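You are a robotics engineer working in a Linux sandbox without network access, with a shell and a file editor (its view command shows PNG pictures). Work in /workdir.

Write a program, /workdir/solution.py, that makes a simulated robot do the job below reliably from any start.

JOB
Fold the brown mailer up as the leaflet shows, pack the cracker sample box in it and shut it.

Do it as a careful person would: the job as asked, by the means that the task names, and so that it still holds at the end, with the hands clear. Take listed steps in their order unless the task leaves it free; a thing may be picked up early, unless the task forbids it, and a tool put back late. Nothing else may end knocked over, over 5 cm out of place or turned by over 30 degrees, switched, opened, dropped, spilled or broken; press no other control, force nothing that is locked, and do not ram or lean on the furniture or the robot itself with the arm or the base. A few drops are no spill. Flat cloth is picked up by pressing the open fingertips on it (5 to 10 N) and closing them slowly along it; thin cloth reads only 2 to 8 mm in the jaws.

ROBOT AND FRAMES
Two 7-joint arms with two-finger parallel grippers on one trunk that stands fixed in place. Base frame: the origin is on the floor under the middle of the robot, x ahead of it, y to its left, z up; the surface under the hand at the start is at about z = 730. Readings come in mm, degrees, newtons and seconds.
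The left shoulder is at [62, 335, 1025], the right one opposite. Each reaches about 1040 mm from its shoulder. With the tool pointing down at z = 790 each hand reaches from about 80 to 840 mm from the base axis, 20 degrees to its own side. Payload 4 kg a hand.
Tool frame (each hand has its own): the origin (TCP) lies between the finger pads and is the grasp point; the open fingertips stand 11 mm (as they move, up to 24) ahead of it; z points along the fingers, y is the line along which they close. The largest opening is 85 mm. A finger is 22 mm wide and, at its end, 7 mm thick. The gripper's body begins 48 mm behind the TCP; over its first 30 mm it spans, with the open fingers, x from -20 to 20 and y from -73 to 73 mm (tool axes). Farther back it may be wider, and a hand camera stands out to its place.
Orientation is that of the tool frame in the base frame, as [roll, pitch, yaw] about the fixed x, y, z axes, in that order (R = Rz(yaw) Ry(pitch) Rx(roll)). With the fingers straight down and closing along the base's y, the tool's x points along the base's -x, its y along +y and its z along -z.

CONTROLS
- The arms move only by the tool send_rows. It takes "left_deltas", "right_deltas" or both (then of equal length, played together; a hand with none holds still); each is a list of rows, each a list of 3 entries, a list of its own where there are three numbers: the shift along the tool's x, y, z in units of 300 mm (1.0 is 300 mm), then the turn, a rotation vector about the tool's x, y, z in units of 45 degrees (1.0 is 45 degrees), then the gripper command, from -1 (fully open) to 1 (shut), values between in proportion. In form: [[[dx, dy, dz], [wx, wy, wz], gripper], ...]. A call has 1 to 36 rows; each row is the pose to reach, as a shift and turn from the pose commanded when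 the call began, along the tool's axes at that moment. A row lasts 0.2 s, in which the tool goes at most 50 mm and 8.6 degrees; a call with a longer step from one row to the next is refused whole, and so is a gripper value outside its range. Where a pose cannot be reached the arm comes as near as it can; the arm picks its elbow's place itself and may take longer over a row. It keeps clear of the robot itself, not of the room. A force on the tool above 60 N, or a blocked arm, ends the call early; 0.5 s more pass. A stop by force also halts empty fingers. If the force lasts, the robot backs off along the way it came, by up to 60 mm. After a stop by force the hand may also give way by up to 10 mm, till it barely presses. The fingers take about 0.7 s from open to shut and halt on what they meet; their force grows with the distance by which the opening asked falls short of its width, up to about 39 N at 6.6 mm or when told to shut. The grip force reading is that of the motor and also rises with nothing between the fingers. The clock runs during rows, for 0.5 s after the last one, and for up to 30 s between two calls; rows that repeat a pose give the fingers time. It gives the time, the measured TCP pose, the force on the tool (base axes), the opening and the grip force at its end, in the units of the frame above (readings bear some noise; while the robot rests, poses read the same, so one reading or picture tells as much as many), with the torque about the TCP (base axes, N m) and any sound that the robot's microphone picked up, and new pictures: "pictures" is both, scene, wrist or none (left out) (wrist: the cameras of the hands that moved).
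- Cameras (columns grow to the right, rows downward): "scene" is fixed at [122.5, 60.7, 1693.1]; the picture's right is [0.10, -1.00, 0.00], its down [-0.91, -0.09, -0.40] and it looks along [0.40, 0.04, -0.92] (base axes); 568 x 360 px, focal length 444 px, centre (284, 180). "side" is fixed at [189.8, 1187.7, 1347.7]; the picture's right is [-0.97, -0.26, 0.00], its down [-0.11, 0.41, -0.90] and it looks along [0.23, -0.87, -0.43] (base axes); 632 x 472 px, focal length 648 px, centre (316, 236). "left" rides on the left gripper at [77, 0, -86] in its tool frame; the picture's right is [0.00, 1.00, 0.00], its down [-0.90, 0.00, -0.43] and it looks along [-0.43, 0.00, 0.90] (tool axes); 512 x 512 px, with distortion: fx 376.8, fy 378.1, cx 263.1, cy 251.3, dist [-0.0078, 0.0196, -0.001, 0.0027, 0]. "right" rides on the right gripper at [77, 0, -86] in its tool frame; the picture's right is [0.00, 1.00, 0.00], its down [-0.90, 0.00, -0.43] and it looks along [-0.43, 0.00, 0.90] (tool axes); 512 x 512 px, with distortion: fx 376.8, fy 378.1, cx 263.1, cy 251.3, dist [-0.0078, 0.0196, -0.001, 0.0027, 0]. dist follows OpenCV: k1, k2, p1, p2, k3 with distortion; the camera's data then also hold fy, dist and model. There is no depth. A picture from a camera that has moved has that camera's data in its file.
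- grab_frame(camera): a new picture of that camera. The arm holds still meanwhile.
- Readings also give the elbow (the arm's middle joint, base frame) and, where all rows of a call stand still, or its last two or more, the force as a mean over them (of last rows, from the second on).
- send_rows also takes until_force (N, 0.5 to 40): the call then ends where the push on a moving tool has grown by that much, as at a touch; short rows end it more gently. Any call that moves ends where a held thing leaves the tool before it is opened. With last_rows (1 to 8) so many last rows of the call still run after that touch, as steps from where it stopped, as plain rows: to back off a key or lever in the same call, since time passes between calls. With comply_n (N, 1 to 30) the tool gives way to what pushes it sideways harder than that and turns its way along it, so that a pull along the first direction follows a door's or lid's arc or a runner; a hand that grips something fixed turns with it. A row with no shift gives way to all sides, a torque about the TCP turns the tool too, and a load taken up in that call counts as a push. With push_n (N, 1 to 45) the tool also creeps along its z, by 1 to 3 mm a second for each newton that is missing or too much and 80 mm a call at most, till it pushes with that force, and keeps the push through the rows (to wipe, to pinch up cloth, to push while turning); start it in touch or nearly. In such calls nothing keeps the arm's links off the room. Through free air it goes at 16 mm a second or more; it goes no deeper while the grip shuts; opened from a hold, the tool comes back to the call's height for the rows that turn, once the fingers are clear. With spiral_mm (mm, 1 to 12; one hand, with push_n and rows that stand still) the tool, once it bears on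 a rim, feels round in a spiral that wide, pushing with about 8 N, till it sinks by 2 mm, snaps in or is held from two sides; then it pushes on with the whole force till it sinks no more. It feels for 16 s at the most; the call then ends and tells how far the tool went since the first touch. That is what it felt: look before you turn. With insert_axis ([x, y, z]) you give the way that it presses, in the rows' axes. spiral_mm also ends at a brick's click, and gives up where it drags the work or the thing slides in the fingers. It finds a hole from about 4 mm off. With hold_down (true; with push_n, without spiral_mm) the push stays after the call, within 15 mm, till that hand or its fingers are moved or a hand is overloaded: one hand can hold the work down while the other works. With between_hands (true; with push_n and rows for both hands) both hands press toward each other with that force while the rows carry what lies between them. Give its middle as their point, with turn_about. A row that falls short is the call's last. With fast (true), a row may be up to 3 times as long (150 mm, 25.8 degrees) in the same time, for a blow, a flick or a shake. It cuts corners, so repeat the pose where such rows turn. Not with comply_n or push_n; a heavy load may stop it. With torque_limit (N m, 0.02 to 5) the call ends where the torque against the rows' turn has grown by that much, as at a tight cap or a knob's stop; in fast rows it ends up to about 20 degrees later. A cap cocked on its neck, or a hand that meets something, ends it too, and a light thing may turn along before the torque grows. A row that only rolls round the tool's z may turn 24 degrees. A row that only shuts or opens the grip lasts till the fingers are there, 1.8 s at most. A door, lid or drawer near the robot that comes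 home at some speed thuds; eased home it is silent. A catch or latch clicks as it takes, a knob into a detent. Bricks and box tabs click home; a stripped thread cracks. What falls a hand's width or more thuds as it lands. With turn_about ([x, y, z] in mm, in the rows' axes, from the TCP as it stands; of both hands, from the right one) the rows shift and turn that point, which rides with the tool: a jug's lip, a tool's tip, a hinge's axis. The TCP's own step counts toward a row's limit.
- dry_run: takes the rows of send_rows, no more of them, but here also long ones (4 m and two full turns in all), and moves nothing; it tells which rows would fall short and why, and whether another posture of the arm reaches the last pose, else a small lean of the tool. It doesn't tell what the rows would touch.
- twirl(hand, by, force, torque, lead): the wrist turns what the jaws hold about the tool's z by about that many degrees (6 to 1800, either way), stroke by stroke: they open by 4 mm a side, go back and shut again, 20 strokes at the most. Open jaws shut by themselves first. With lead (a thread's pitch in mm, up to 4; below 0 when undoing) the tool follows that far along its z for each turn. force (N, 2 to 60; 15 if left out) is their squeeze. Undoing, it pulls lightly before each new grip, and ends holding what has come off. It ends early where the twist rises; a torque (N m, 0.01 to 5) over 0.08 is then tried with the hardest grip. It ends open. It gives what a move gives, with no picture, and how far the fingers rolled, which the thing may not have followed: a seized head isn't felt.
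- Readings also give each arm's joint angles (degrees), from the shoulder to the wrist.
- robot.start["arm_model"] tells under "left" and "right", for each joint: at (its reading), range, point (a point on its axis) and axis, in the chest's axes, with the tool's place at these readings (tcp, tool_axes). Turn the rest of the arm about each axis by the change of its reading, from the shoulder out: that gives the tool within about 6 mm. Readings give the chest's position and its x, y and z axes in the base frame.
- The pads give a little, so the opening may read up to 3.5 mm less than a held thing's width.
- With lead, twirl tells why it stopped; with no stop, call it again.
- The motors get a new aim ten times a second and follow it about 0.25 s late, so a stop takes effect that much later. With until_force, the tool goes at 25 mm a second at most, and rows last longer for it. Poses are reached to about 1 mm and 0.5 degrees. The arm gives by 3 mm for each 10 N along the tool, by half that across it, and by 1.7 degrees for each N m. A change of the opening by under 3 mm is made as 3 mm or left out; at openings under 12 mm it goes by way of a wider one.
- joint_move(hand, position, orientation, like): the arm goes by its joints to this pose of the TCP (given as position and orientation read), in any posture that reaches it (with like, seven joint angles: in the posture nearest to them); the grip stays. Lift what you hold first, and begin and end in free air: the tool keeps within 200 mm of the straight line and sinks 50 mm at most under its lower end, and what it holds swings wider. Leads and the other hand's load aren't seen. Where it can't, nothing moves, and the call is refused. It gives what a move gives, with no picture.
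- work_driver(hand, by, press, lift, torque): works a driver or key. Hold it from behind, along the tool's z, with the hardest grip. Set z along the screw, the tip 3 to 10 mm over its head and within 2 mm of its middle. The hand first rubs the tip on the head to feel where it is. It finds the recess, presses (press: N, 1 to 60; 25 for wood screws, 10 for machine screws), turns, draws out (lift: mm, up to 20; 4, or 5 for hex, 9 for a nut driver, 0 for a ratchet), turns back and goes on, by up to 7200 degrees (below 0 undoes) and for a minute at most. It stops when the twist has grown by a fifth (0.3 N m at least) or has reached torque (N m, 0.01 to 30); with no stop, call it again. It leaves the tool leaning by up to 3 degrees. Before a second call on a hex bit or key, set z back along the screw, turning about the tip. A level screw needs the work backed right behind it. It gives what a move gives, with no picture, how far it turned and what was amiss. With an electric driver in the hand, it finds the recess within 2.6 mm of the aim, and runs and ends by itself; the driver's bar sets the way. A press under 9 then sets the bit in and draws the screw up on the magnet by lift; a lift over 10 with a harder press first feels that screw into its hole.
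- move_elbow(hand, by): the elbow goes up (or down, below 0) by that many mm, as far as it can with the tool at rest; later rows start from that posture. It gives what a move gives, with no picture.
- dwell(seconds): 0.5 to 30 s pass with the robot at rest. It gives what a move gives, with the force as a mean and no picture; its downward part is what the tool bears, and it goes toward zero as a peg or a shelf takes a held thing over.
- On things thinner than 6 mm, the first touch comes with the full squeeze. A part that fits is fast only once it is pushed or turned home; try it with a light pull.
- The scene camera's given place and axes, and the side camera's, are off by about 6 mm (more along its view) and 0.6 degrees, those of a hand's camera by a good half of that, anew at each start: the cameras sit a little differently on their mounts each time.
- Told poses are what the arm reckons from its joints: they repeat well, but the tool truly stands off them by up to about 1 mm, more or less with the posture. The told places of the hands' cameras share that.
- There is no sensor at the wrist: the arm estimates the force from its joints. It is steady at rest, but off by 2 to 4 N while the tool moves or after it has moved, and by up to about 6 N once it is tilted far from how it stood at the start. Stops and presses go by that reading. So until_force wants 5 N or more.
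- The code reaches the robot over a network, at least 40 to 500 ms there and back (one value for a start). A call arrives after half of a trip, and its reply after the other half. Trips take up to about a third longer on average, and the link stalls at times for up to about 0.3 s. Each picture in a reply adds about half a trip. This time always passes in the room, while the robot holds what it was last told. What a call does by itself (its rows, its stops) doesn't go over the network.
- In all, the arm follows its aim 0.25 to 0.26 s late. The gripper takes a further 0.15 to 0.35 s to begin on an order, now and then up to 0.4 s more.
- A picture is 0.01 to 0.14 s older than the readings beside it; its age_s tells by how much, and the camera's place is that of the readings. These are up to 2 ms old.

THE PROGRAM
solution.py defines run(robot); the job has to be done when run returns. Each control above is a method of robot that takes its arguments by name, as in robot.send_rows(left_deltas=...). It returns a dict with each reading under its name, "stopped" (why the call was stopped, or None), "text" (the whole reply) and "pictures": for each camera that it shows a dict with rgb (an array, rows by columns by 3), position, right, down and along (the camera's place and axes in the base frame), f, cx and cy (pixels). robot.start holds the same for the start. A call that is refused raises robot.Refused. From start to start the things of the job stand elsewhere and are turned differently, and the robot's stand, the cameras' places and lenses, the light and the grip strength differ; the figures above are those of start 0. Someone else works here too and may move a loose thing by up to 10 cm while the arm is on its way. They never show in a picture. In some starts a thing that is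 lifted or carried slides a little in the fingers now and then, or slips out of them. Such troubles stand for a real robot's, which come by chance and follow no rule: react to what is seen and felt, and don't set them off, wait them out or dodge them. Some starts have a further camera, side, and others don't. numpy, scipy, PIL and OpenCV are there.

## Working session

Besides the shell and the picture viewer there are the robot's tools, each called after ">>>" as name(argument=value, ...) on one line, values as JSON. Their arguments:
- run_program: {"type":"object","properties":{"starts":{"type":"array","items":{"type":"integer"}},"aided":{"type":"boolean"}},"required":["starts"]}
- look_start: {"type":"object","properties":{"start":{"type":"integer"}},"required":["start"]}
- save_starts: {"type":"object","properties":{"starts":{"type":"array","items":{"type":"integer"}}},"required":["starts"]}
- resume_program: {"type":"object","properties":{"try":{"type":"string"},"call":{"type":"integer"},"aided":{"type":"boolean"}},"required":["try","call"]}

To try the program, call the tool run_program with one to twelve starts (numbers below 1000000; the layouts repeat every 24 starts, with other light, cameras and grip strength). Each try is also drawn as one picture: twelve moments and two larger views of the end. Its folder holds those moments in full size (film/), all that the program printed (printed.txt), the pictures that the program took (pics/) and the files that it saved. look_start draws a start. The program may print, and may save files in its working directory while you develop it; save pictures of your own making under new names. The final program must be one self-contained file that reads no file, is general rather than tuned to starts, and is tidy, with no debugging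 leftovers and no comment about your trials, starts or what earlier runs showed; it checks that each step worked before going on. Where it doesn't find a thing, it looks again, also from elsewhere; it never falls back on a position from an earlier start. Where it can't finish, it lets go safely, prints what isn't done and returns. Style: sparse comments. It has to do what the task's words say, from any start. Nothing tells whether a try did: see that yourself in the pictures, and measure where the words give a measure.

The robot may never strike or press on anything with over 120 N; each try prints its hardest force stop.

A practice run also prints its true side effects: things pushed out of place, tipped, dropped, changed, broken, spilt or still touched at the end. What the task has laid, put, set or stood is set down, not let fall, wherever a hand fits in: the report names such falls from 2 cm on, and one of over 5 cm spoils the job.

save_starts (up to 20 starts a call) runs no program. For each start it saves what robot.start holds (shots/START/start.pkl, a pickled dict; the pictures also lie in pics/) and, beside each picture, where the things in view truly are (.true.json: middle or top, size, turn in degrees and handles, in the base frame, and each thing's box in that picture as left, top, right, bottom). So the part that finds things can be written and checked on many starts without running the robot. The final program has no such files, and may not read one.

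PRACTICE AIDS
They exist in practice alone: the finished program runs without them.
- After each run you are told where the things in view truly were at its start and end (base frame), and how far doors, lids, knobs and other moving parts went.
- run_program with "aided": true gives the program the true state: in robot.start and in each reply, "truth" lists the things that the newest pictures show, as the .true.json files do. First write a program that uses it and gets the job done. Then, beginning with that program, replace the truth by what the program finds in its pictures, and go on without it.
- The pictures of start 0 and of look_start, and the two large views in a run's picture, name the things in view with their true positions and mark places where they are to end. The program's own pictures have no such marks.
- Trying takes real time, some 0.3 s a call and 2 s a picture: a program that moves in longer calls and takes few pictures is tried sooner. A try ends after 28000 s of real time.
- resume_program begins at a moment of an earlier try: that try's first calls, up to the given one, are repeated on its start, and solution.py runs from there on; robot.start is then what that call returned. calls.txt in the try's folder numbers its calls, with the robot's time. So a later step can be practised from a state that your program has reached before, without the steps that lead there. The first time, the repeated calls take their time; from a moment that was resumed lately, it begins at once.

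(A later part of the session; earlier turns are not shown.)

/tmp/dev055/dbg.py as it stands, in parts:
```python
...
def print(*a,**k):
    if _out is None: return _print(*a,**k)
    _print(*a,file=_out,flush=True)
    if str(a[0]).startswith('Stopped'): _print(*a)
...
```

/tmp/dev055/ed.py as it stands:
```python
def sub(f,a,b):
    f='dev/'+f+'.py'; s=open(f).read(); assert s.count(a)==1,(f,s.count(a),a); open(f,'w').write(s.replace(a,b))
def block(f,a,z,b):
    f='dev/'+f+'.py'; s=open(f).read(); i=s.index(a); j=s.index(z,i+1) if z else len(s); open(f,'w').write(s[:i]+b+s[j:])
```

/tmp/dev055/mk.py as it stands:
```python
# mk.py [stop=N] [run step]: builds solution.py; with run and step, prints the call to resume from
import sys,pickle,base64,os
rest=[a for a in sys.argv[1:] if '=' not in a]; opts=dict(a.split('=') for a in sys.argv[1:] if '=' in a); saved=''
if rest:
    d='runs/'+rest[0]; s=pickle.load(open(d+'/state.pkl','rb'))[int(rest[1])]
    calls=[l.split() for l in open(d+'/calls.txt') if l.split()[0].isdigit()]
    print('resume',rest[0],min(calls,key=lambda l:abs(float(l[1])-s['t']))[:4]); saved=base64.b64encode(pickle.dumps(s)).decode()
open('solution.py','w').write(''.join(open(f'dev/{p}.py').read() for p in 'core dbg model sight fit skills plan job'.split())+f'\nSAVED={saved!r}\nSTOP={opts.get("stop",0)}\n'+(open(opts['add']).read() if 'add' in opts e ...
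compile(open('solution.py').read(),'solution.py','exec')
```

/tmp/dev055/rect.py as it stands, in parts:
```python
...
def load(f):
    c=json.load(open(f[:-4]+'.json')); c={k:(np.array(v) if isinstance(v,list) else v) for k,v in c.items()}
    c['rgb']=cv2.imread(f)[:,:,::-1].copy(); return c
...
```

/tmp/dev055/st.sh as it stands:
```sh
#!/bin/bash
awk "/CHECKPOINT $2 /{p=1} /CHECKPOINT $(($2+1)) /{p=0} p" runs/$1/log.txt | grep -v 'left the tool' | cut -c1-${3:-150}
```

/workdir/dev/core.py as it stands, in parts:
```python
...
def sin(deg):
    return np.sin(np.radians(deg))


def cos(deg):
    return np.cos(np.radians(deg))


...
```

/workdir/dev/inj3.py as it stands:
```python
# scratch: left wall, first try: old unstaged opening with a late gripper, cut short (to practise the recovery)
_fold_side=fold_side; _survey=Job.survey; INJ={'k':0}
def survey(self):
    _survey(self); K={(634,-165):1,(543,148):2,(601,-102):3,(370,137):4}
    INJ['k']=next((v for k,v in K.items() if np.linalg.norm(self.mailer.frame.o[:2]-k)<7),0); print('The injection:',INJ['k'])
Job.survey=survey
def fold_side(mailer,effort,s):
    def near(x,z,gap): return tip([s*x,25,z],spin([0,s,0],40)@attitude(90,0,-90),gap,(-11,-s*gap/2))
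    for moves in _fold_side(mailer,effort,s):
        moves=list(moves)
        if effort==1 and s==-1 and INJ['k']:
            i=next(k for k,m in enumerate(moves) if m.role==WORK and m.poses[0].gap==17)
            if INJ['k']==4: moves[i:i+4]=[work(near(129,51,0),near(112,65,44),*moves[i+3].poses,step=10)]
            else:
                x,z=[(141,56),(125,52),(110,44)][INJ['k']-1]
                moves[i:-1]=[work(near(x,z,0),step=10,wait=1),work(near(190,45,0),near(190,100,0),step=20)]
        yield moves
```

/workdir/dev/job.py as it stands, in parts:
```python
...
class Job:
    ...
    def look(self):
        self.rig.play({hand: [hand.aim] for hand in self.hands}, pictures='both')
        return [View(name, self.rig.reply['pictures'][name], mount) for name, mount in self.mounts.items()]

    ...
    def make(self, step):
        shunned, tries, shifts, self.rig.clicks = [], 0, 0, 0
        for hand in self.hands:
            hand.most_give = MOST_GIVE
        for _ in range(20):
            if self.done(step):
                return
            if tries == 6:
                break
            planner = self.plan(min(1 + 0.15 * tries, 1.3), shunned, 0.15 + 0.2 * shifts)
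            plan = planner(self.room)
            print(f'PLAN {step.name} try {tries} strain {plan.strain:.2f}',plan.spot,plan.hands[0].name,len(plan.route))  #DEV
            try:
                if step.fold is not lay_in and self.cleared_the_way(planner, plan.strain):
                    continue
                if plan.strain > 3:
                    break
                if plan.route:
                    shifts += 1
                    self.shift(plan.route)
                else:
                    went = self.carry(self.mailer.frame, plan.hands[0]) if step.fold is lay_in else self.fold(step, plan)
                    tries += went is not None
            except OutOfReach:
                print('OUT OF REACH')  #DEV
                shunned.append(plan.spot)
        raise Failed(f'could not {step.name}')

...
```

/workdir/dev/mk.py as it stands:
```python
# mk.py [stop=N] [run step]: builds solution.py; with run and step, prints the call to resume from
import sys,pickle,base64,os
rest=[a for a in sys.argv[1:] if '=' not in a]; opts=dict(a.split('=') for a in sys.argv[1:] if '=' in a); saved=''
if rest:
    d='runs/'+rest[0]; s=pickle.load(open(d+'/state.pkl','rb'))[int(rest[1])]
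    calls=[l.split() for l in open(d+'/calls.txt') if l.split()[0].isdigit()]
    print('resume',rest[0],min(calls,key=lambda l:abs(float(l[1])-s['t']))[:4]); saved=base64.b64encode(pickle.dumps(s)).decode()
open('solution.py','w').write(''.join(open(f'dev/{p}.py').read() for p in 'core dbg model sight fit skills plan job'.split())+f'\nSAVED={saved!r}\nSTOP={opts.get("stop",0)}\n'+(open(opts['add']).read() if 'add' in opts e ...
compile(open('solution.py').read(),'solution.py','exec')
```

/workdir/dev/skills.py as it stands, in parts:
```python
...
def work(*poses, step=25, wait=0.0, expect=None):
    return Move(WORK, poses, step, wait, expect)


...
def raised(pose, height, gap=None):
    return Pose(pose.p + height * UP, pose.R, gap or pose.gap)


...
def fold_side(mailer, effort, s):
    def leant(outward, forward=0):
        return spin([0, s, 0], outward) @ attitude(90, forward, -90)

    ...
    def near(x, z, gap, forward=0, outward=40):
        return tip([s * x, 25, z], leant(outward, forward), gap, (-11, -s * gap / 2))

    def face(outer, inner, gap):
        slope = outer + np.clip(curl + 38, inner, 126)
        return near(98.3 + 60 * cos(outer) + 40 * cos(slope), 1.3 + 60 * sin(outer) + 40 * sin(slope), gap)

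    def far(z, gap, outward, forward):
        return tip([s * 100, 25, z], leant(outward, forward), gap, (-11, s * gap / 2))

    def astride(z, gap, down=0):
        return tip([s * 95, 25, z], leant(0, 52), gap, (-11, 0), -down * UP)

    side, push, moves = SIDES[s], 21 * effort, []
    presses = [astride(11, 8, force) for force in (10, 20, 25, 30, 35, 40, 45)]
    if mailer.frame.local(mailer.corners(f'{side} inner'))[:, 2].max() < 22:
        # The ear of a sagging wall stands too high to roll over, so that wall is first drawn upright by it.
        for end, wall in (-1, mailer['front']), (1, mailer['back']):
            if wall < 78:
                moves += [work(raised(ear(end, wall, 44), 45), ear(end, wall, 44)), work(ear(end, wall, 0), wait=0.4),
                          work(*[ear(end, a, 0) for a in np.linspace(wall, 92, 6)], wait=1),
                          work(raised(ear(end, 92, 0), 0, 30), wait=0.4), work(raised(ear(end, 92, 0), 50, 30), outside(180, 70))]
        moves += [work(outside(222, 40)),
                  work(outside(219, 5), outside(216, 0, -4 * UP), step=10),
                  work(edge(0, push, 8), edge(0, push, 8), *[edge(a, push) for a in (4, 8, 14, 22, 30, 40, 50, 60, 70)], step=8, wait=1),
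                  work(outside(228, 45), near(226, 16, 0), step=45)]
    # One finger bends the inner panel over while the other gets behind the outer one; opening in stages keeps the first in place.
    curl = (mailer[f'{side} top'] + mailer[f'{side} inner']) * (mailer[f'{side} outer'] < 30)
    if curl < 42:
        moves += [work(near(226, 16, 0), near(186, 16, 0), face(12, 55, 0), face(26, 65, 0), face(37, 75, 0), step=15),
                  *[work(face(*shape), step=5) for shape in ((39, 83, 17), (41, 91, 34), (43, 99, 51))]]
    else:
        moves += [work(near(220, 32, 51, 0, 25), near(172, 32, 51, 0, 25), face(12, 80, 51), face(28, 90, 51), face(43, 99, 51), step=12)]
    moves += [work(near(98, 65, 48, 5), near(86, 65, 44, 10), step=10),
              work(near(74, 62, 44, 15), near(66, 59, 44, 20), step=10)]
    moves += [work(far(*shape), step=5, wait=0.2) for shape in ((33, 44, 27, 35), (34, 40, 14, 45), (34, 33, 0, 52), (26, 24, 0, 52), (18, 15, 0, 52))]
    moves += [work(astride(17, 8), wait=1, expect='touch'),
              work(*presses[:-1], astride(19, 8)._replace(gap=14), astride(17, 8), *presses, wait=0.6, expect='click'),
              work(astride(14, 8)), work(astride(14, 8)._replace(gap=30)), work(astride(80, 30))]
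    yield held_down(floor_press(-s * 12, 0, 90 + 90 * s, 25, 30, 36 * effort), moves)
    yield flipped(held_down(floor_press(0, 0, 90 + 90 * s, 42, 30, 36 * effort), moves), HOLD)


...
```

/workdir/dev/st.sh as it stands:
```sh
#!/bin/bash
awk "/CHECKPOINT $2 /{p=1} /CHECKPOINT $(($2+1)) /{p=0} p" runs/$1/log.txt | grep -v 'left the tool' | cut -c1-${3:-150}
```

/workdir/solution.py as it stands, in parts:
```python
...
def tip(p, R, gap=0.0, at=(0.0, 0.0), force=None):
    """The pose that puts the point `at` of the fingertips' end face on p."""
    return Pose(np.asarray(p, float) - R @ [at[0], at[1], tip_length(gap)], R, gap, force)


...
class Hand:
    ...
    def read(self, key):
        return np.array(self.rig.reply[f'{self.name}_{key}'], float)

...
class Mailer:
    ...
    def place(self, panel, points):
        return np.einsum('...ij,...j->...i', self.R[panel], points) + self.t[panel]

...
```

>>> run_program(starts=[1340,1264,1301,1409], aided=true)

```text
start 1340: the program ran to its end; ended at 615 s after 342 calls; force stops 0; side effects: none; picture: runs/065_start1340/film.png
truly, at the start (base frame, mm): brown mailer middle [634.0, -165.0, 731.0], turned -66.0 degrees; cracker sample box middle [387.0, -286.0, 744.0], turned -164.0 degrees; brown mailer inside top [638.0, -163.0, 733.0], turned -66.0 degrees; brown mailer left front ear middle [505.0, -89.0, 731.0], turned to -0.0 degrees (shut 90.0, open 0.0); brown mailer left inner wall middle [559.0, 3.0, 731.0], turned to 0.0 degrees (shut 90.0, open 0.0); brown mailer left wall top middle [571.0, -23.0, 731.0], turned to 0.0 degrees (shut 90.0, open 0.0); brown mailer left outer wall middle [583.0, -51.0, 731.0], turned to 0.0 degrees (shut 90.0, open 0.0); brown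 mailer front wall middle [554.0, -201.0, 731.0], turned to 0.0 degrees (shut 90.0, open 0.0); brown mailer left back ear middle [664.0, -18.0, 731.0], turned to 0.0 degrees (shut 90.0, open 0.0); brown mailer right front ear middle [604.0, -312.0, 731.0], turned to -0.0 degrees (shut 90.0, open 0.0); mailer leaflet middle [799.0, -446.0, 863.0], turned -149.0 degrees
truly, at the end (base frame, mm): brown mailer middle [579.0, -158.0, 731.0], turned -101.0 degrees; cracker sample box middle [387.0, -286.0, 744.0], turned -164.0 degrees; brown mailer inside top [583.0, -158.0, 733.0], turned -101.0 degrees; brown mailer right lid wing middle [653.0, -280.0, 837.0], turned to 0.0 degrees (shut 90.0, open 0.0); brown mailer left lid wing middle [692.0, -71.0, 837.0], turned to 0.0 degrees (shut 90.0, open 0.0); brown mailer tuck flap middle [715.0, -183.0, 905.0], turned to -1.0 degrees (shut 90.0, open 0.0); brown mailer right wall top middle [561.0, -251.0, 785.0], turned to 86.0 degrees (shut 90.0, open 0.0); brown mailer left wall top middle [596.0, -64.0, 785.0], turned to 79.0 degrees (shut 90.0, open 0.0); brown mailer left front ear middle [563.0, -58.0, 757.0], turned to 89.5 degrees (shut 90.0, open 0.0); brown mailer lid middle [672.0, -175.0, 835.0], turned to -31.5 degrees (shut 90.0, open 0.0); brown mailer right outer wall middle [561.0, -254.0, 758.0], turned to 89.5 degrees (shut 90.0, open 0.0); brown mailer right inner wall middle [562.0, -247.0, 759.0], turned to 93.2 degrees (shut 90.0, open 0.0); brown mailer left outer wall middle [597.0, -61.0, 758.0], turned to 89.6 degrees (shut 90.0, open 0.0); brown mailer left inner wall middle [596.0, -68.0, 760.0], turned to 100.1 degrees (shut 90.0, open 0.0); brown mailer right front ear middle [528.0, -245.0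, 757.0], turned to 89.5 degrees (shut 90.0, open 0.0); brown mailer right back ear middle [595.0, -257.0, 757.0], turned to 89.5 degrees (shut 90.0, open 0.0)
truly, parts that move: brown mailer left front ear turns from 90 (shut) to 0 (open) degrees: -0 at the start, -73.4 to 152.7 on the way, 89.5 at the end; brown mailer left inner wall turns from 90 (shut) to 0 (open) degrees: 0 at the start, 0 to 140.4 on the way, 100.1 at the end; brown mailer left wall top turns from 90 (shut) to 0 (open) degrees: 0 at the start, 0 to 80.4 on the way, 79 at the end; brown mailer left outer wall turns from 90 (shut) to 0 (open) degrees: 0 at the start, 0 to 90.6 on the way, 89.6 at the end; brown mailer front wall turns from 90 (shut) to 0 (open) degrees: 0 at the start, 0 to 159.3 on the way, 90.3 at the end; brown mailer left back ear turns from 90 (shut) to 0 (open) degrees: 0 at the start, -64.6 to 142.3 on the way, 89.5 at the end; brown mailer right front ear turns from 90 (shut) to 0 (open) degrees: -0 at the start, -73.4 to 150.7 on the way, 89.5 at the end; brown mailer right inner wall turns from 90 (shut) to 0 (open) degrees: 0 at the start, 0 to 126.1 on the way, 93.2 at the end
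Stopped: dev stop. Not done: pack the cracker box, bend the right wing in, bend the left wing in, bend the tuck flap in, shut the lid.

start 1264: the program ran to its end; ended at 533 s after 279 calls; force stops 0; side effects: none; picture: runs/065_start1264/film.png
truly, at the start (base frame, mm): brown mailer middle [543.0, 148.0, 731.0], turned -44.0 degrees; cracker sample box middle [643.0, -156.0, 744.0], turned -42.0 degrees; brown mailer inside top [546.0, 150.0, 733.0], turned -44.0 degrees; brown mailer left inner wall middle [411.0, 276.0, 731.0], turned to 0.0 degrees (shut 90.0, open 0.0); brown mailer left wall top middle [432.0, 256.0, 731.0], turned to 0.0 degrees (shut 90.0, open 0.0); brown mailer left back ear middle [516.0, 295.0, 731.0], turned to 0.0 degrees (shut 90.0, open 0.0); brown mailer left outer wall middle [454.0, 235.0, 731.0], turned to 0.0 degrees (shut 90.0, open 0.0); brown mailer left front ear middle [395.0, 171.0, 731.0], turned to -0.0 degrees (shut 90.0, open 0.0); brown mailer left lid wing middle [590.0, 348.0, 731.0], turned to 0.0 degrees (shut 90.0, open 0.0); brown mailer back wall middle [605.0, 211.0, 731.0], turned to -0.0 degrees (shut 90.0, open 0.0); brown mailer lid middle [665.0, 272.0, 731.0], turned to -0.0 degrees (shut 90.0, open 0.0); brown mailer front wall middle [482.0, 85.0, 731.0], turned to 0.0 degrees (shut 90.0, open 0.0); brown mailer right front ear middle [570.0, 0.0, 731.0], turned to -0.0 degrees (shut 90.0, open 0.0); brown mailer tuck flap middle [723.0, 332.0, 731.0], turned to -0.0 degrees (shut 90.0, open 0.0); brown mailer right back ear middle [691.0, 124.0, 731.0], turned to 0.0 degrees (shut 90.0, open 0.0); brown mailer right outer wall middle [632.0, 60.0, 731.0], turned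 to 0.0 degrees (shut 90.0, open 0.0)
truly, at the end (base frame, mm): brown mailer middle [488.0, -2.0, 731.0], turned -90.0 degrees; cracker sample box middle [643.0, -156.0, 744.0], turned -42.0 degrees; brown mailer inside top [492.0, -2.0, 733.0], turned -90.0 degrees; brown mailer right lid wing middle [584.0, -108.0, 837.0], turned to 0.0 degrees (shut 90.0, open 0.0); brown mailer left lid wing middle [584.0, 104.0, 837.0], turned to 0.0 degrees (shut 90.0, open 0.0); brown mailer tuck flap middle [628.0, -2.0, 905.0], turned to -0.9 degrees (shut 90.0, open 0.0); brown mailer right wall top middle [488.0, -97.0, 785.0], turned to 83.4 degrees (shut 90.0, open 0.0); brown mailer left wall top middle [489.0, 93.0, 785.0], turned to 77.6 degrees (shut 90.0, open 0.0); brown mailer lid middle [583.0, -2.0, 835.0], turned to -31.7 degrees (shut 90.0, open 0.0); brown mailer right outer wall middle [488.0, -100.0, 758.0], turned to 89.5 degrees (shut 90.0, open 0.0); brown mailer left outer wall middle [489.0, 97.0, 758.0], turned to 89.6 degrees (shut 90.0, open 0.0); brown mailer left inner wall middle [489.0, 90.0, 760.0], turned to 101.5 degrees (shut 90.0, open 0.0); brown mailer right inner wall middle [488.0, -93.0, 759.0], turned to 95.8 degrees (shut 90.0, open 0.0); brown mailer right front ear middle [453.0, -97.0, 757.0], turned to 89.5 degrees (shut 90.0, open 0.0); brown mailer left front ear middle [454.0, 93.0, 757.0], turned to 89.5 degrees (shut 90.0, open 0.0); brown mailer right back ear middle [523.0, -97.0, 757.0], turned to 89.5 degrees (shut 90.0, open 0.0)
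truly, parts that move: brown mailer left inner wall turns from 90 (shut) to 0 (open) degrees: 0 at the start, 0 to 138.8 on the way, 101.5 at the end; brown mailer left wall top turns from 90 (shut) to 0 (open) degrees: 0 at the start, 0 to 80.3 on the way, 77.6 at the end; brown mailer left back ear turns from 90 (shut) to 0 (open) degrees: 0 at the start, -57.8 to 146 on the way, 89.5 at the end; brown mailer left outer wall turns from 90 (shut) to 0 (open) degrees: 0 at the start, 0 to 90.6 on the way, 89.6 at the end; brown mailer left front ear turns from 90 (shut) to 0 (open) degrees: -0 at the start, -53.6 to 151.8 on the way, 89.5 at the end; brown mailer left lid wing turns from 90 (shut) to 0 (open) degrees: 0 at the start, 0 to 0 on the way, 0 at the end; brown mailer back wall turns from 90 (shut) to 0 (open) degrees: -0 at the start, -0 to 154.7 on the way, 89.2 at the end; brown mailer lid turns from 90 (shut) to 0 (open) degrees: -0 at the start, -64.2 to 56.9 on the way, -31.7 at the end
Stopped: dev stop. Not done: pack the cracker box, bend the right wing in, bend the left wing in, bend the tuck flap in, shut the lid.

start 1301: the program ran to its end; ended at 658 s after 348 calls; force stops 0; side effects: none; picture: runs/065_start1301/film.png
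truly, at the start (base frame, mm): brown mailer middle [601.0, -102.0, 731.0], turned -83.0 degrees; cracker sample box middle [317.0, -142.0, 744.0], turned -154.0 degrees; brown mailer inside top [605.0, -101.0, 733.0], turned -83.0 degrees; brown mailer left inner wall middle [580.0, 81.0, 731.0], turned to 0.0 degrees (shut 90.0, open 0.0); brown mailer left wall top middle [583.0, 52.0, 731.0], turned to 0.0 degrees (shut 90.0, open 0.0); brown mailer left outer wall middle [587.0, 22.0, 731.0], turned to 0.0 degrees (shut 90.0, open 0.0); brown mailer left front ear middle [501.0, 10.0, 731.0], turned to -0.0 degrees (shut 90.0, open 0.0); brown mailer left back ear middle [673.0, 29.0, 731.0], turned to 0.0 degrees (shut 90.0, open 0.0); brown mailer right front ear middle [528.0, -233.0, 731.0], turned to -0.0 degrees (shut 90.0, open 0.0); brown mailer front wall middle [514.0, -112.0, 731.0], turned to 0.0 degrees (shut 90.0, open 0.0); brown mailer left lid wing middle [764.0, 24.0, 731.0], turned to 0.0 degrees (shut 90.0, open 0.0); brown mailer right wall top middle [618.0, -256.0, 731.0], turned to 0.0 degrees (shut 90.0, open 0.0); brown mailer right outer wall middle [615.0, -226.0, 731.0], turned to 0.0 degrees (shut 90.0, open 0.0); brown mailer right inner wall middle [622.0, -285.0, 731.0], turned to 0.0 degrees (shut 90.0, open 0.0); brown mailer back wall middle [688.0, -92.0, 731.0], turned to -0.0 degrees (shut 90.0, open 0.0); mailer leaflet middle [692.0, -435.0, 863.0], turned -154.0 degrees
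truly, at the end (base frame, mm): brown mailer middle [610.0, -95.0, 731.0], turned -90.0 degrees; cracker sample box middle [317.0, -142.0, 744.0], turned -154.0 degrees; brown mailer inside top [614.0, -95.0, 733.0], turned -90.0 degrees; brown mailer right lid wing middle [706.0, -202.0, 837.0], turned to 0.0 degrees (shut 90.0, open 0.0); brown mailer left lid wing middle [707.0, 11.0, 837.0], turned to 0.1 degrees (shut 90.0, open 0.0); brown mailer right wall top middle [610.0, -190.0, 785.0], turned to 79.2 degrees (shut 90.0, open 0.0); brown mailer left inner wall middle [611.0, 63.0, 763.0], turned to 82.3 degrees (shut 90.0, open 0.0); brown mailer tuck flap middle [750.0, -96.0, 905.0], turned to -1.0 degrees (shut 90.0, open 0.0); mailer leaflet middle [692.0, -435.0, 863.0], turned -154.0 degrees; brown mailer left front ear middle [575.0, 7.0, 756.0], turned to 73.8 degrees (shut 90.0, open 0.0); brown mailer right front ear middle [576.0, -190.0, 756.0], turned to 89.6 degrees (shut 90.0, open 0.0); brown mailer right outer wall middle [610.0, -194.0, 758.0], turned to 89.6 degrees (shut 90.0, open 0.0); brown mailer right inner wall middle [610.0, -187.0, 760.0], turned to 99.9 degrees (shut 90.0, open 0.0); brown mailer left back ear middle [646.0, 4.0, 758.0], turned to 80.6 degrees (shut 90.0, open 0.0); brown mailer right back ear middle [645.0, -190.0, 758.0], turned to 89.5 degrees (shut 90.0, open 0.0); brown mailer left wall top middle [611.0, 59.0, 737.0], turned to 3.1 degrees (shut 90.0, open 0.0)
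truly, parts that move: brown mailer left inner wall turns from 90 (shut) to 0 (open) degrees: 0 at the start, 0 to 146.1 on the way, 82.3 at the end; brown mailer left wall top turns from 90 (shut) to 0 (open) degrees: 0 at the start, 0 to 15 on the way, 3.1 at the end; brown mailer left outer wall turns from 90 (shut) to 0 (open) degrees: 0 at the start, 0 to 30.9 on the way, 4.9 at the end; brown mailer left front ear turns from 90 (shut) to 0 (open) degrees: -0 at the start, -48.9 to 149.3 on the way, 73.8 at the end; brown mailer left back ear turns from 90 (shut) to 0 (open) degrees: 0 at the start, -55.5 to 143.4 on the way, 80.6 at the end; brown mailer right front ear turns from 90 (shut) to 0 (open) degrees: -0 at the start, -48.9 to 153.4 on the way, 89.6 at the end; brown mailer front wall turns from 90 (shut) to 0 (open) degrees: 0 at the start, 0 to 152 on the way, 91 at the end; brown mailer left lid wing turns from 90 (shut) to 0 (open) degrees: 0 at the start, 0 to 0.1 on the way, 0.1 at the end
Stopped: could not roll the left wall over and lock it. Not done: roll the left wall over and lock it, pack the cracker box, bend the right wing in, bend the left wing in, bend the tuck flap in, shut the lid.

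start 1409: the program ran to its end; ended at 641 s after 301 calls; force stops 0; side effects: none; picture: runs/065_start1409/film.png
truly, at the start (base frame, mm): brown mailer middle [370.0, 137.0, 731.0], turned -132.0 degrees; cracker sample box middle [349.0, -134.0, 744.0], turned 156.0 degrees; brown mailer inside top [373.0, 135.0, 733.0], turned -132.0 degrees; brown mailer left inner wall middle [494.0, 273.0, 731.0], turned to 0.0 degrees (shut 90.0, open 0.0); brown mailer left wall top middle [474.0, 252.0, 731.0], turned to 0.0 degrees (shut 90.0, open 0.0); brown mailer tuck flap middle [560.0, -36.0, 731.0], turned to -0.0 degrees (shut 90.0, open 0.0); brown mailer right lid wing middle [429.0, -60.0, 731.0], turned to 0.0 degrees (shut 90.0, open 0.0); brown mailer left outer wall middle [454.0, 230.0, 731.0], turned to 0.0 degrees (shut 90.0, open 0.0); brown mailer left front ear middle [388.0, 286.0, 731.0], turned to -0.0 degrees (shut 90.0, open 0.0); brown mailer lid middle [499.0, 20.0, 731.0], turned to -0.0 degrees (shut 90.0, open 0.0); brown mailer left back ear middle [516.0, 169.0, 731.0], turned to 0.0 degrees (shut 90.0, open 0.0); brown mailer right back ear middle [352.0, -11.0, 731.0], turned to 0.0 degrees (shut 90.0, open 0.0); brown mailer back wall middle [435.0, 78.0, 731.0], turned to -0.0 degrees (shut 90.0, open 0.0); brown mailer left lid wing middle [572.0, 97.0, 731.0], turned to 0.0 degrees (shut 90.0, open 0.0); brown mailer front wall middle [305.0, 196.0, 731.0], turned to 0.0 degrees (shut 90.0, open 0.0); mailer leaflet middle [805.0, 163.0, 863.0], turned -99.0 degrees
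truly, at the end (base frame, mm): brown mailer middle [547.0, 26.0, 731.0], turned -90.0 degrees; cracker sample box middle [349.0, -134.0, 744.0], turned 156.0 degrees; brown mailer inside top [551.0, 26.0, 733.0], turned -90.0 degrees; brown mailer left lid wing middle [643.0, 133.0, 836.0], turned to 0.0 degrees (shut 90.0, open 0.0); brown mailer right lid wing middle [643.0, -80.0, 836.0], turned to -0.0 degrees (shut 90.0, open 0.0); brown mailer right wall top middle [547.0, -69.0, 785.0], turned to 81.0 degrees (shut 90.0, open 0.0); brown mailer left wall top middle [546.0, 121.0, 785.0], turned to 78.8 degrees (shut 90.0, open 0.0); brown mailer tuck flap middle [688.0, 27.0, 904.0], turned to -1.0 degrees (shut 90.0, open 0.0); brown mailer right outer wall middle [547.0, -72.0, 758.0], turned to 89.5 degrees (shut 90.0, open 0.0); brown mailer left outer wall middle [546.0, 125.0, 758.0], turned to 89.6 degrees (shut 90.0, open 0.0); brown mailer right inner wall middle [547.0, -65.0, 760.0], turned to 98.2 degrees (shut 90.0, open 0.0); brown mailer left inner wall middle [546.0, 118.0, 760.0], turned to 100.3 degrees (shut 90.0, open 0.0); brown mailer right front ear middle [513.0, -69.0, 756.0], turned to 89.5 degrees (shut 90.0, open 0.0); brown mailer left front ear middle [512.0, 121.0, 756.0], turned to 89.6 degrees (shut 90.0, open 0.0); brown mailer lid middle [642.0, 26.0, 835.0], turned to -32.4 degrees (shut 90.0, open 0.0); brown mailer right back ear middle [582.0, -69.0, 757.0], turned to 89.5 degrees (shut 90.0, open 0.0)
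truly, parts that move: brown mailer left inner wall turns from 90 (shut) to 0 (open) degrees: 0 at the start, 0 to 154.8 on the way, 100.3 at the end; brown mailer left wall top turns from 90 (shut) to 0 (open) degrees: 0 at the start, 0 to 80.3 on the way, 78.8 at the end; brown mailer tuck flap turns from 90 (shut) to 0 (open) degrees: -0 at the start, -7.6 to 6.2 on the way, -1 at the end; brown mailer right lid wing turns from 90 (shut) to 0 (open) degrees: 0 at the start, 0 to 0 on the way, -0 at the end; brown mailer left outer wall turns from 90 (shut) to 0 (open) degrees: 0 at the start, 0 to 90.6 on the way, 89.6 at the end; brown mailer left front ear turns from 90 (shut) to 0 (open) degrees: -0 at the start, -69.8 to 152.3 on the way, 89.6 at the end; brown mailer lid turns from 90 (shut) to 0 (open) degrees: -0 at the start, -64.1 to 30.9 on the way, -32.4 at the end; brown mailer left back ear turns from 90 (shut) to 0 (open) degrees: 0 at the start, -57.6 to 145.3 on the way, 89.5 at the end
Stopped: dev stop. Not done: pack the cracker box, bend the right wing in, bend the left wing in, bend the tuck flap in, shut the lid.
```

```bash
cd /workdir && python3 dev/sides2.py 065 | grep -v " r OK" | grep -v "None"; dev/st.sh 065_start1301 6 130 | grep -B2 -A12 "try [12]" | grep -v " r 2\| r 1\|CHECK\|crackers"; python3 - <<'E'
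import pickle,glob
for r,side,st in (('065_start1301','left',6),):
    for f in sorted(glob.glob(f'runs/{r}/look*.pkl')):
        L=pickle.load(open(f,'rb'))
        if L['tag']=='measure' and L['step']==st: print(f,[round(L['found'][f'{side} {n}']) for n in ('outer','top','inner')],[round(L['guess'][f'{side} {n}']) for n in ('outer','top','inner')])
E
```

```text
065 1264 l OK lt=1(86) li=51(-28) | g51 68/73 @16,2 d2 | g45 84/81 @19,3 d2 | g45 90/92 @31,3 d2 | g43 90/101 @30,9 d2 | g40 90/114 @28,12 d2 | g31 90/132 @23,11 d3 | Fmax 36.0
065 1301 l -- lt=4(86) li=63(-18) | g52 12/101 @64,-22 d3 | g44 16/138 @80,16 d2 | g44 12/156 @94,29 d1 | g44 9/152 @100,20 d2 | g40 5/144 @102,-1 d2 | g33 8/84 @46,-84 d1 | Fmax 31.0
065 1301 l -- lt=2(86) li=73(-8) | g52 13/120 @62,-5 d4 | g44 13/137 @84,10 d1 | g44 9/156 @97,25 d1 | g44 5/145 @105,3 d1 | g40 5/142 @103,-5 d1 | g33 5/86 @48,-84 d1 | Fmax 41.0
065 1340 l OK lt=1(86) li=41(-20) | g52 63/82 @18,0 d2 | g44 88/71 @13,2 d1 | g44 88/93 @30,3 d1 | g44 90/103 @28,10 d1 | g40 90/119 @25,13 d0 | g33 90/134 @24,12 d1 | Fmax 26.0
065 1409 l OK lt=12(0) li=92(104) | g52 26/130 @52,1 d2 | g43 60/106 @39,4 d2 | g43 87/106 @28,8 d3 | g43 87/106 @30,9 d2 | g40 89/115 @28,12 d2 | g31 89/136 @24,11 d1 | Fmax 31.0
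MEASURE 494s [610.5 -94.  -90.3] 0.86 err 1.0 0.5 0.3 lt=4(86) li=63(-18)
PLAN roll the left wall over and lock it try 1 strain 0.00 [610.5 -94.  -90.3] left 0
  514s l -130 35 48 d3 g51.6/1 F -3 -2 -1 | lo=12 lt=7 li=94 | 1 1 0 
  516s l -106 36 54 d2 g44.0/0 F -4 1 1 | lo=16 lt=11 li=127 | 1 1 0 
  518s l -86 36 49 d1 g44.0/0 F -2 -1 3 | lo=12 li=145 | 1 1 0 
  519s l -85 35 49 d2 g44.0/0 F 0 0 -1 | lo=9 lt=9 li=143 | 1 1 0 
  520s l -84 34 47 d2 g40.0/0 F 1 0 2 | lo=5 li=135 | 1 1 0 
  522s l -84 32 43 d1 g32.8/0 F 1 -2 -1 | lbe=84 lo=8 lt=3 li=81 | 1 1 0 
  523s l -89 32 35 d1 g24.0/0 F 2 -1 1 |  | 1 1 0 
--
MEASURE 578s [609.8 -93.9 -90.1] 0.85 err 1.1 0.2 0.1 lfe=76(89) lt=2(86) li=73(-8)
PLAN roll the left wall over and lock it try 2 strain 0.00 [609.8 -93.9 -90.1] left 0
  598s l -129 36 41 d4 g52.0/2 F -6 -2 1 | lo=13 lt=7 li=113 | 1 1 -0 
  600s l -105 36 52 d1 g44.0/0 F -2 0 2 | li=130 | 1 1 -0 
  601s l -86 35 47 d1 g43.6/0 F -1 1 2 | lfe=80 lo=9 lt=10 li=146 | 1 1 -0 
  602s l -84 34 49 d1 g43.6/0 F 1 -2 0 | lo=5 lt=8 li=137 | 1 1 -0 
  604s l -83 33 46 d1 g39.6/0 F 0 0 1 | li=134 | 1 1 -0 
  605s l -85 32 43 d1 g32.8/0 F 3 0 0 | lbe=84 lt=3 li=83 | 1 1 -0 
  606s l -89 32 34 d1 g23.6/0 F 3 -1 1 |  | 1 1 -0 
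runs/065_start1301/look31.pkl [0, 0, 0] [0, 0, 0]
runs/065_start1301/look34.pkl [4, 86, -18] [90, 86, 94]
runs/065_start1301/look37.pkl [0, 86, -8] [4, 86, -18]
runs/065_start1301/look40.pkl [4, 86, -4] [0, 86, -8]
```

```bash
cd /workdir && python3 - <<'E'
import pickle,glob,numpy as np
def pt(o,t,i,a=32):
    o,t,n=np.radians(np.cumsum([o,t,i])); return np.array([98.3+53*np.cos(o)+6.9*np.cos(t)+a*np.cos(n),1.3+53*np.sin(o)+6.9*np.sin(t)+a*np.sin(n)])
seen=set()
for f in sorted(glob.glob('runs/06[2345]_*/look[3-9]*.pkl')):
    L=pickle.load(open(f,'rb'))
    if L['tag']=='measure' and L['step'] in(5,6):
        side='right' if L['step']==5 else 'left'; N=[f'{side} {n}' for n in ('outer','top','inner')]
        m=[L['found'][n] for n in N]; t=[L['last'].get(n,0) for n in N]; t[0]=min(t[0],6) if t[0]<30 else t[0]
        if t[0]<30 and t[2]>10:
            for th in L['truth'].values():
                pass
            tr=L['truth']; g=lambda n,d: next((v for k,v in tr.get('brown mailer '+n,{}).items() if 'angle' in k or k=='turned_to'),d)
            if not seen: print(tr.get(f'brown mailer {side} inner wall')); seen.add(1)
            t=[g(f'{side} outer wall',t[0]),g(f'{side} wall top',t[1]),g(f'{side} inner wall',t[2])]
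            key=(f[:18],round(t[2]/6))
            if key in seen: continue
            seen.add(key); print(f[5:],np.round(m),np.round(t),'model',np.round(pt(*m)-pt(*t)),'plain',np.round(pt(m[0],0,m[1]+m[2])-pt(*t)),'o=5',np.round(pt(5,0,sum(m)-5)-pt(*t)))
E
```

```text
{'name': 'brown mailer right inner wall', 'centre': [585.0, -218.0, 764.0], 'handles': [[584.0, -223.0, 782.0]], 'moves': 'turns', 'axis': [-0.99, 0.17, 0.0], 'pivot': [586.0, -211.0, 739.0], 'now': 61.2, 'shut_open': [90.0, 0.0]}
062_start1340/look38.pkl [  4  86 -30] [ 1.  5. 61.] model [-3.  7.] plain [4. 1.] o=5 [3. 2.]
062_start1340/look41.pkl [  4  86 -30] [ 2.  5. 64.] model [-1.  5.] plain [ 6. -1.] o=5 [6. 0.]
063_start1293/look41.pkl [ 10.   0. 104.] [  0.  25. 154.] model [19. 36.] plain [19. 36.] o=5 [19. 31.]
063_start1293/look44.pkl [  6.   0. 100.] [ -0.   0. 126.] model [10. 11.] plain [10. 11.] o=5 [10. 10.]
063_start1293/look47.pkl [ 6.  0. 82.] [ 3.  6. 76.] model [-2.  3.] plain [-2.  3.] o=5 [-2.  2.]
063_start1293/look53.pkl [  6.   0. 100.] [  1.   1. 114.] model [5. 7.] plain [5. 7.] o=5 [5. 6.]
063_start1293/look56.pkl [ 8.  0. 86.] [ 0.  8. 83.] model [-1.  7.] plain [-1.  7.] o=5 [-1.  4.]
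063_start1301/look31.pkl [ 2.  0. 94.] [ 0. 12. 84.] model [0. 0.] plain [0. 0.] o=5 [0. 3.]
063_start1409/look31.pkl [ 6.  0. 90.] [ 1.  6. 90.] model [0. 5.] plain [0. 5.] o=5 [1. 3.]
063_start1409/look34.pkl [ 6.  0. 86.] [ 0. 10. 83.] model [0. 5.] plain [0. 5.] o=5 [0. 4.]
063_start1426/look45.pkl [ 10.   0. 104.] [  0.  25. 154.] model [19. 36.] plain [19. 36.] o=5 [19. 31.]
063_start1426/look48.pkl [ 4.  0. 86.] [ 1.  6. 86.] model [1. 3.] plain [1. 3.] o=5 [1. 4.]
063_start1426/look54.pkl [ 4.  0. 80.] [ 0.  5. 78.] model [-1.  3.] plain [-1.  3.] o=5 [-1.  4.]
063_start1443/look31.pkl [  6.   0. 106.] [ 6. 12. 92.] model [-0. -2.] plain [-0. -2.] o=5 [-0. -3.]
063_start1443/look37.pkl [ 6.  0. 88.] [ 0.  8. 82.] model [-2.  5.] plain [-2.  5.] o=5 [-2.  4.]
063_start1443/look43.pkl [ 6.  0. 86.] [ 0.  5. 79.] model [-5.  5.] plain [-5.  5.] o=5 [-4.  4.]
064_start1264/look31.pkl [  2  86 -30] [ 6.  1. 53.] model [-5.  2.] plain [ 1. -5.] o=5 [ 1. -2.]
064_start1301/look37.pkl [  4  86 -26] [ 6.  2. 62.] model [-4.  3.] plain [ 3. -4.] o=5 [ 3. -3.]
064_start1340/look44.pkl [ 16  86 -18] [ 6.  2. 42.] model [-27.  22.] plain [-19.  17.] o=5 [-17.   6.]
064_start1409/look31.pkl [ 12.   0. 104.] [  0.  22. 154.] model [17. 36.] plain [17. 36.] o=5 [18. 29.]
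065_start1264/look31.pkl [  6  86 -28] [ 6.  1. 51.] model [-10.   7.] plain [-3.  1.] o=5 [-2.  0.]
065_start1301/look34.pkl [  4  86 -18] [ 6.  4. 63.] model [-6.  4.] plain [ 1. -3.] o=5 [ 1. -2.]
065_start1301/look37.pkl [ 0 86 -8] [ 2.  3. 73.] model [-6.  5.] plain [ 0. -2.] o=5 [-0.  3.]
065_start1301/look40.pkl [ 4 86 -4] [ 3.  3. 83.] model [-5.  7.] plain [2. 0.] o=5 [2. 1.]
065_start1340/look44.pkl [ 18  86 -20] [ 6.  1. 41.] model [-29.  24.] plain [-20.  20.] o=5 [-18.   7.]
065_start1409/look31.pkl [ 12.   0. 104.] [ -0.  20. 154.] model [17. 36.] plain [17. 36.] o=5 [18. 29.]
```

```bash
cd /workdir && python3 - <<'E'
exec(open('dev/ed.py').read())
block('skills',"    def face(outer, inner, gap):","    def far(z, gap","""    def panel(outer, slope, out):
        return 98.3 + 60 * cos(outer) + out * cos(slope), 1.3 + 60 * sin(outer) + out * sin(slope)

    def face(outer, slope, gap):
        return near(*panel(outer, slope, 40), gap)

    def pinch(outer, slope, gap, out=34):
        x, z = panel(outer, slope, out)
        return tip([s * x, -10, z], leant(90 - slope), gap)

""")
block('skills',"    # One finger bends the inner panel over","              work(near(74, 62","""    elif outer < 30 and curl > 45:
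        # A curled inner panel is too limp to lever the outer one up, so it is taken and lifted.
        moves += [work(pinch(5, curl, 50, 75), pinch(5, curl, 50)), work(pinch(5, curl, 0), wait=0.4),
                  work(*[pinch(*angles, 0) for angles in np.linspace((5, curl), (85, 100), 12)], wait=2),
                  work(*[pinch(a, 100, 0) for a in (75, 62, 48)]), work(raised(pinch(48, 100, 0), 0, 30), wait=0.4),
                  work(pinch(48, 100, 30, 75), near(215, 105, 0), step=45)]
    # One finger bends the inner panel over while the other gets behind the outer one; opening in stages keeps the first in place.
    moves += [work(near(226, 16, 0), near(186, 16, 0), face(12, 67, 0), face(26, 91, 0), face(37, 112, 0), step=15),
              *[work(face(*shape), step=5) for shape in ((39, 122, 17), (41, 132, 34), (43, 142, 51))],
              work(near(98, 65, 48, 5), near(86, 65, 44, 10), step=10),
""")
sub('skills',"""    presses = [astride""","""    outer, _, curl = np.cumsum([mailer[f'{side} {name}'] for name in ('outer', 'top', 'inner')])
    presses = [astride""")
E
python3 dev/mk.py stop=7 add=dev/inj3.py; sed -i 's/if tries == 6:/if tries == 3:/' solution.py; sed -n '/^def fold_side/,/^def fold_wing/p' dev/skills.py | sed -n '28,70p'
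```

```text
    def far(z, gap, outward, forward):
        return tip([s * 100, 25, z], leant(outward, forward), gap, (-11, s * gap / 2))

    def astride(z, gap, down=0):
        return tip([s * 95, 25, z], leant(0, 52), gap, (-11, 0), -down * UP)

    side, push, moves = SIDES[s], 21 * effort, []
    outer, _, curl = np.cumsum([mailer[f'{side} {name}'] for name in ('outer', 'top', 'inner')])
    presses = [astride(11, 8, force) for force in (10, 20, 25, 30, 35, 40, 45)]
    if mailer.frame.local(mailer.corners(f'{side} inner'))[:, 2].max() < 22:
        # The ear of a sagging wall stands too high to roll over, so that wall is first drawn upright by it.
        for end, wall in (-1, mailer['front']), (1, mailer['back']):
            if wall < 78:
                moves += [work(raised(ear(end, wall, 44), 45), ear(end, wall, 44)), work(ear(end, wall, 0), wait=0.4),
                          work(*[ear(end, a, 0) for a in np.linspace(wall, 92, 6)], wait=1),
                          work(raised(ear(end, 92, 0), 0, 30), wait=0.4), work(raised(ear(end, 92, 0), 50, 30), outside(180, 70))]
        moves += [work(outside(222, 40)),
                  work(outside(219, 5), outside(216, 0, -4 * UP), step=10),
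                  work(edge(0, push, 8), edge(0, push, 8), *[edge(a, push) for a in (4, 8, 14, 22, 30, 40, 50, 60, 70)], step=8, wait=1),
                  work(outside(228, 45), near(226, 16, 0), step=45)]
    elif outer < 30 and curl > 45:
        # A curled inner panel is too limp to lever the outer one up, so it is taken and lifted.
        moves += [work(pinch(5, curl, 50, 75), pinch(5, curl, 50)), work(pinch(5, curl, 0), wait=0.4),
                  work(*[pinch(*angles, 0) for angles in np.linspace((5, curl), (85, 100), 12)], wait=2),
                  work(*[pinch(a, 100, 0) for a in (75, 62, 48)]), work(raised(pinch(48, 100, 0), 0, 30), wait=0.4),
                  work(pinch(48, 100, 30, 75), near(215, 105, 0), step=45)]
    # One finger bends the inner panel over while the other gets behind the outer one; opening in stages keeps the first in place.
    moves += [work(near(226, 16, 0), near(186, 16, 0), face(12, 67, 0), face(26, 91, 0), face(37, 112, 0), step=15),
              *[work(face(*shape), step=5) for shape in ((39, 122, 17), (41, 132, 34), (43, 142, 51))],
              work(near(98, 65, 48, 5), near(86, 65, 44, 10), step=10),
              work(near(74, 62, 44, 15), near(66, 59, 44, 20), step=10)]
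    moves += [work(far(*shape), step=5, wait=0.2) for shape in ((33, 44, 27, 35), (34, 40, 14, 45), (34, 33, 0, 52), (26, 24, 0, 52), (18, 15, 0, 52))]
    moves += [work(astride(17, 8), wait=1, expect='touch'),
              work(*presses[:-1], astride(19, 8)._replace(gap=14), astride(17, 8), *presses, wait=0.6, expect='click'),
              work(astride(14, 8)), work(astride(14, 8)._replace(gap=30)), work(astride(80, 30))]
    yield held_down(floor_press(-s * 12, 0, 90 + 90 * s, 25, 30, 36 * effort), moves)
    yield flipped(held_down(floor_press(0, 0, 90 + 90 * s, 42, 30, 36 * effort), moves), HOLD)


def fold_wing(mailer, effort, s):
```

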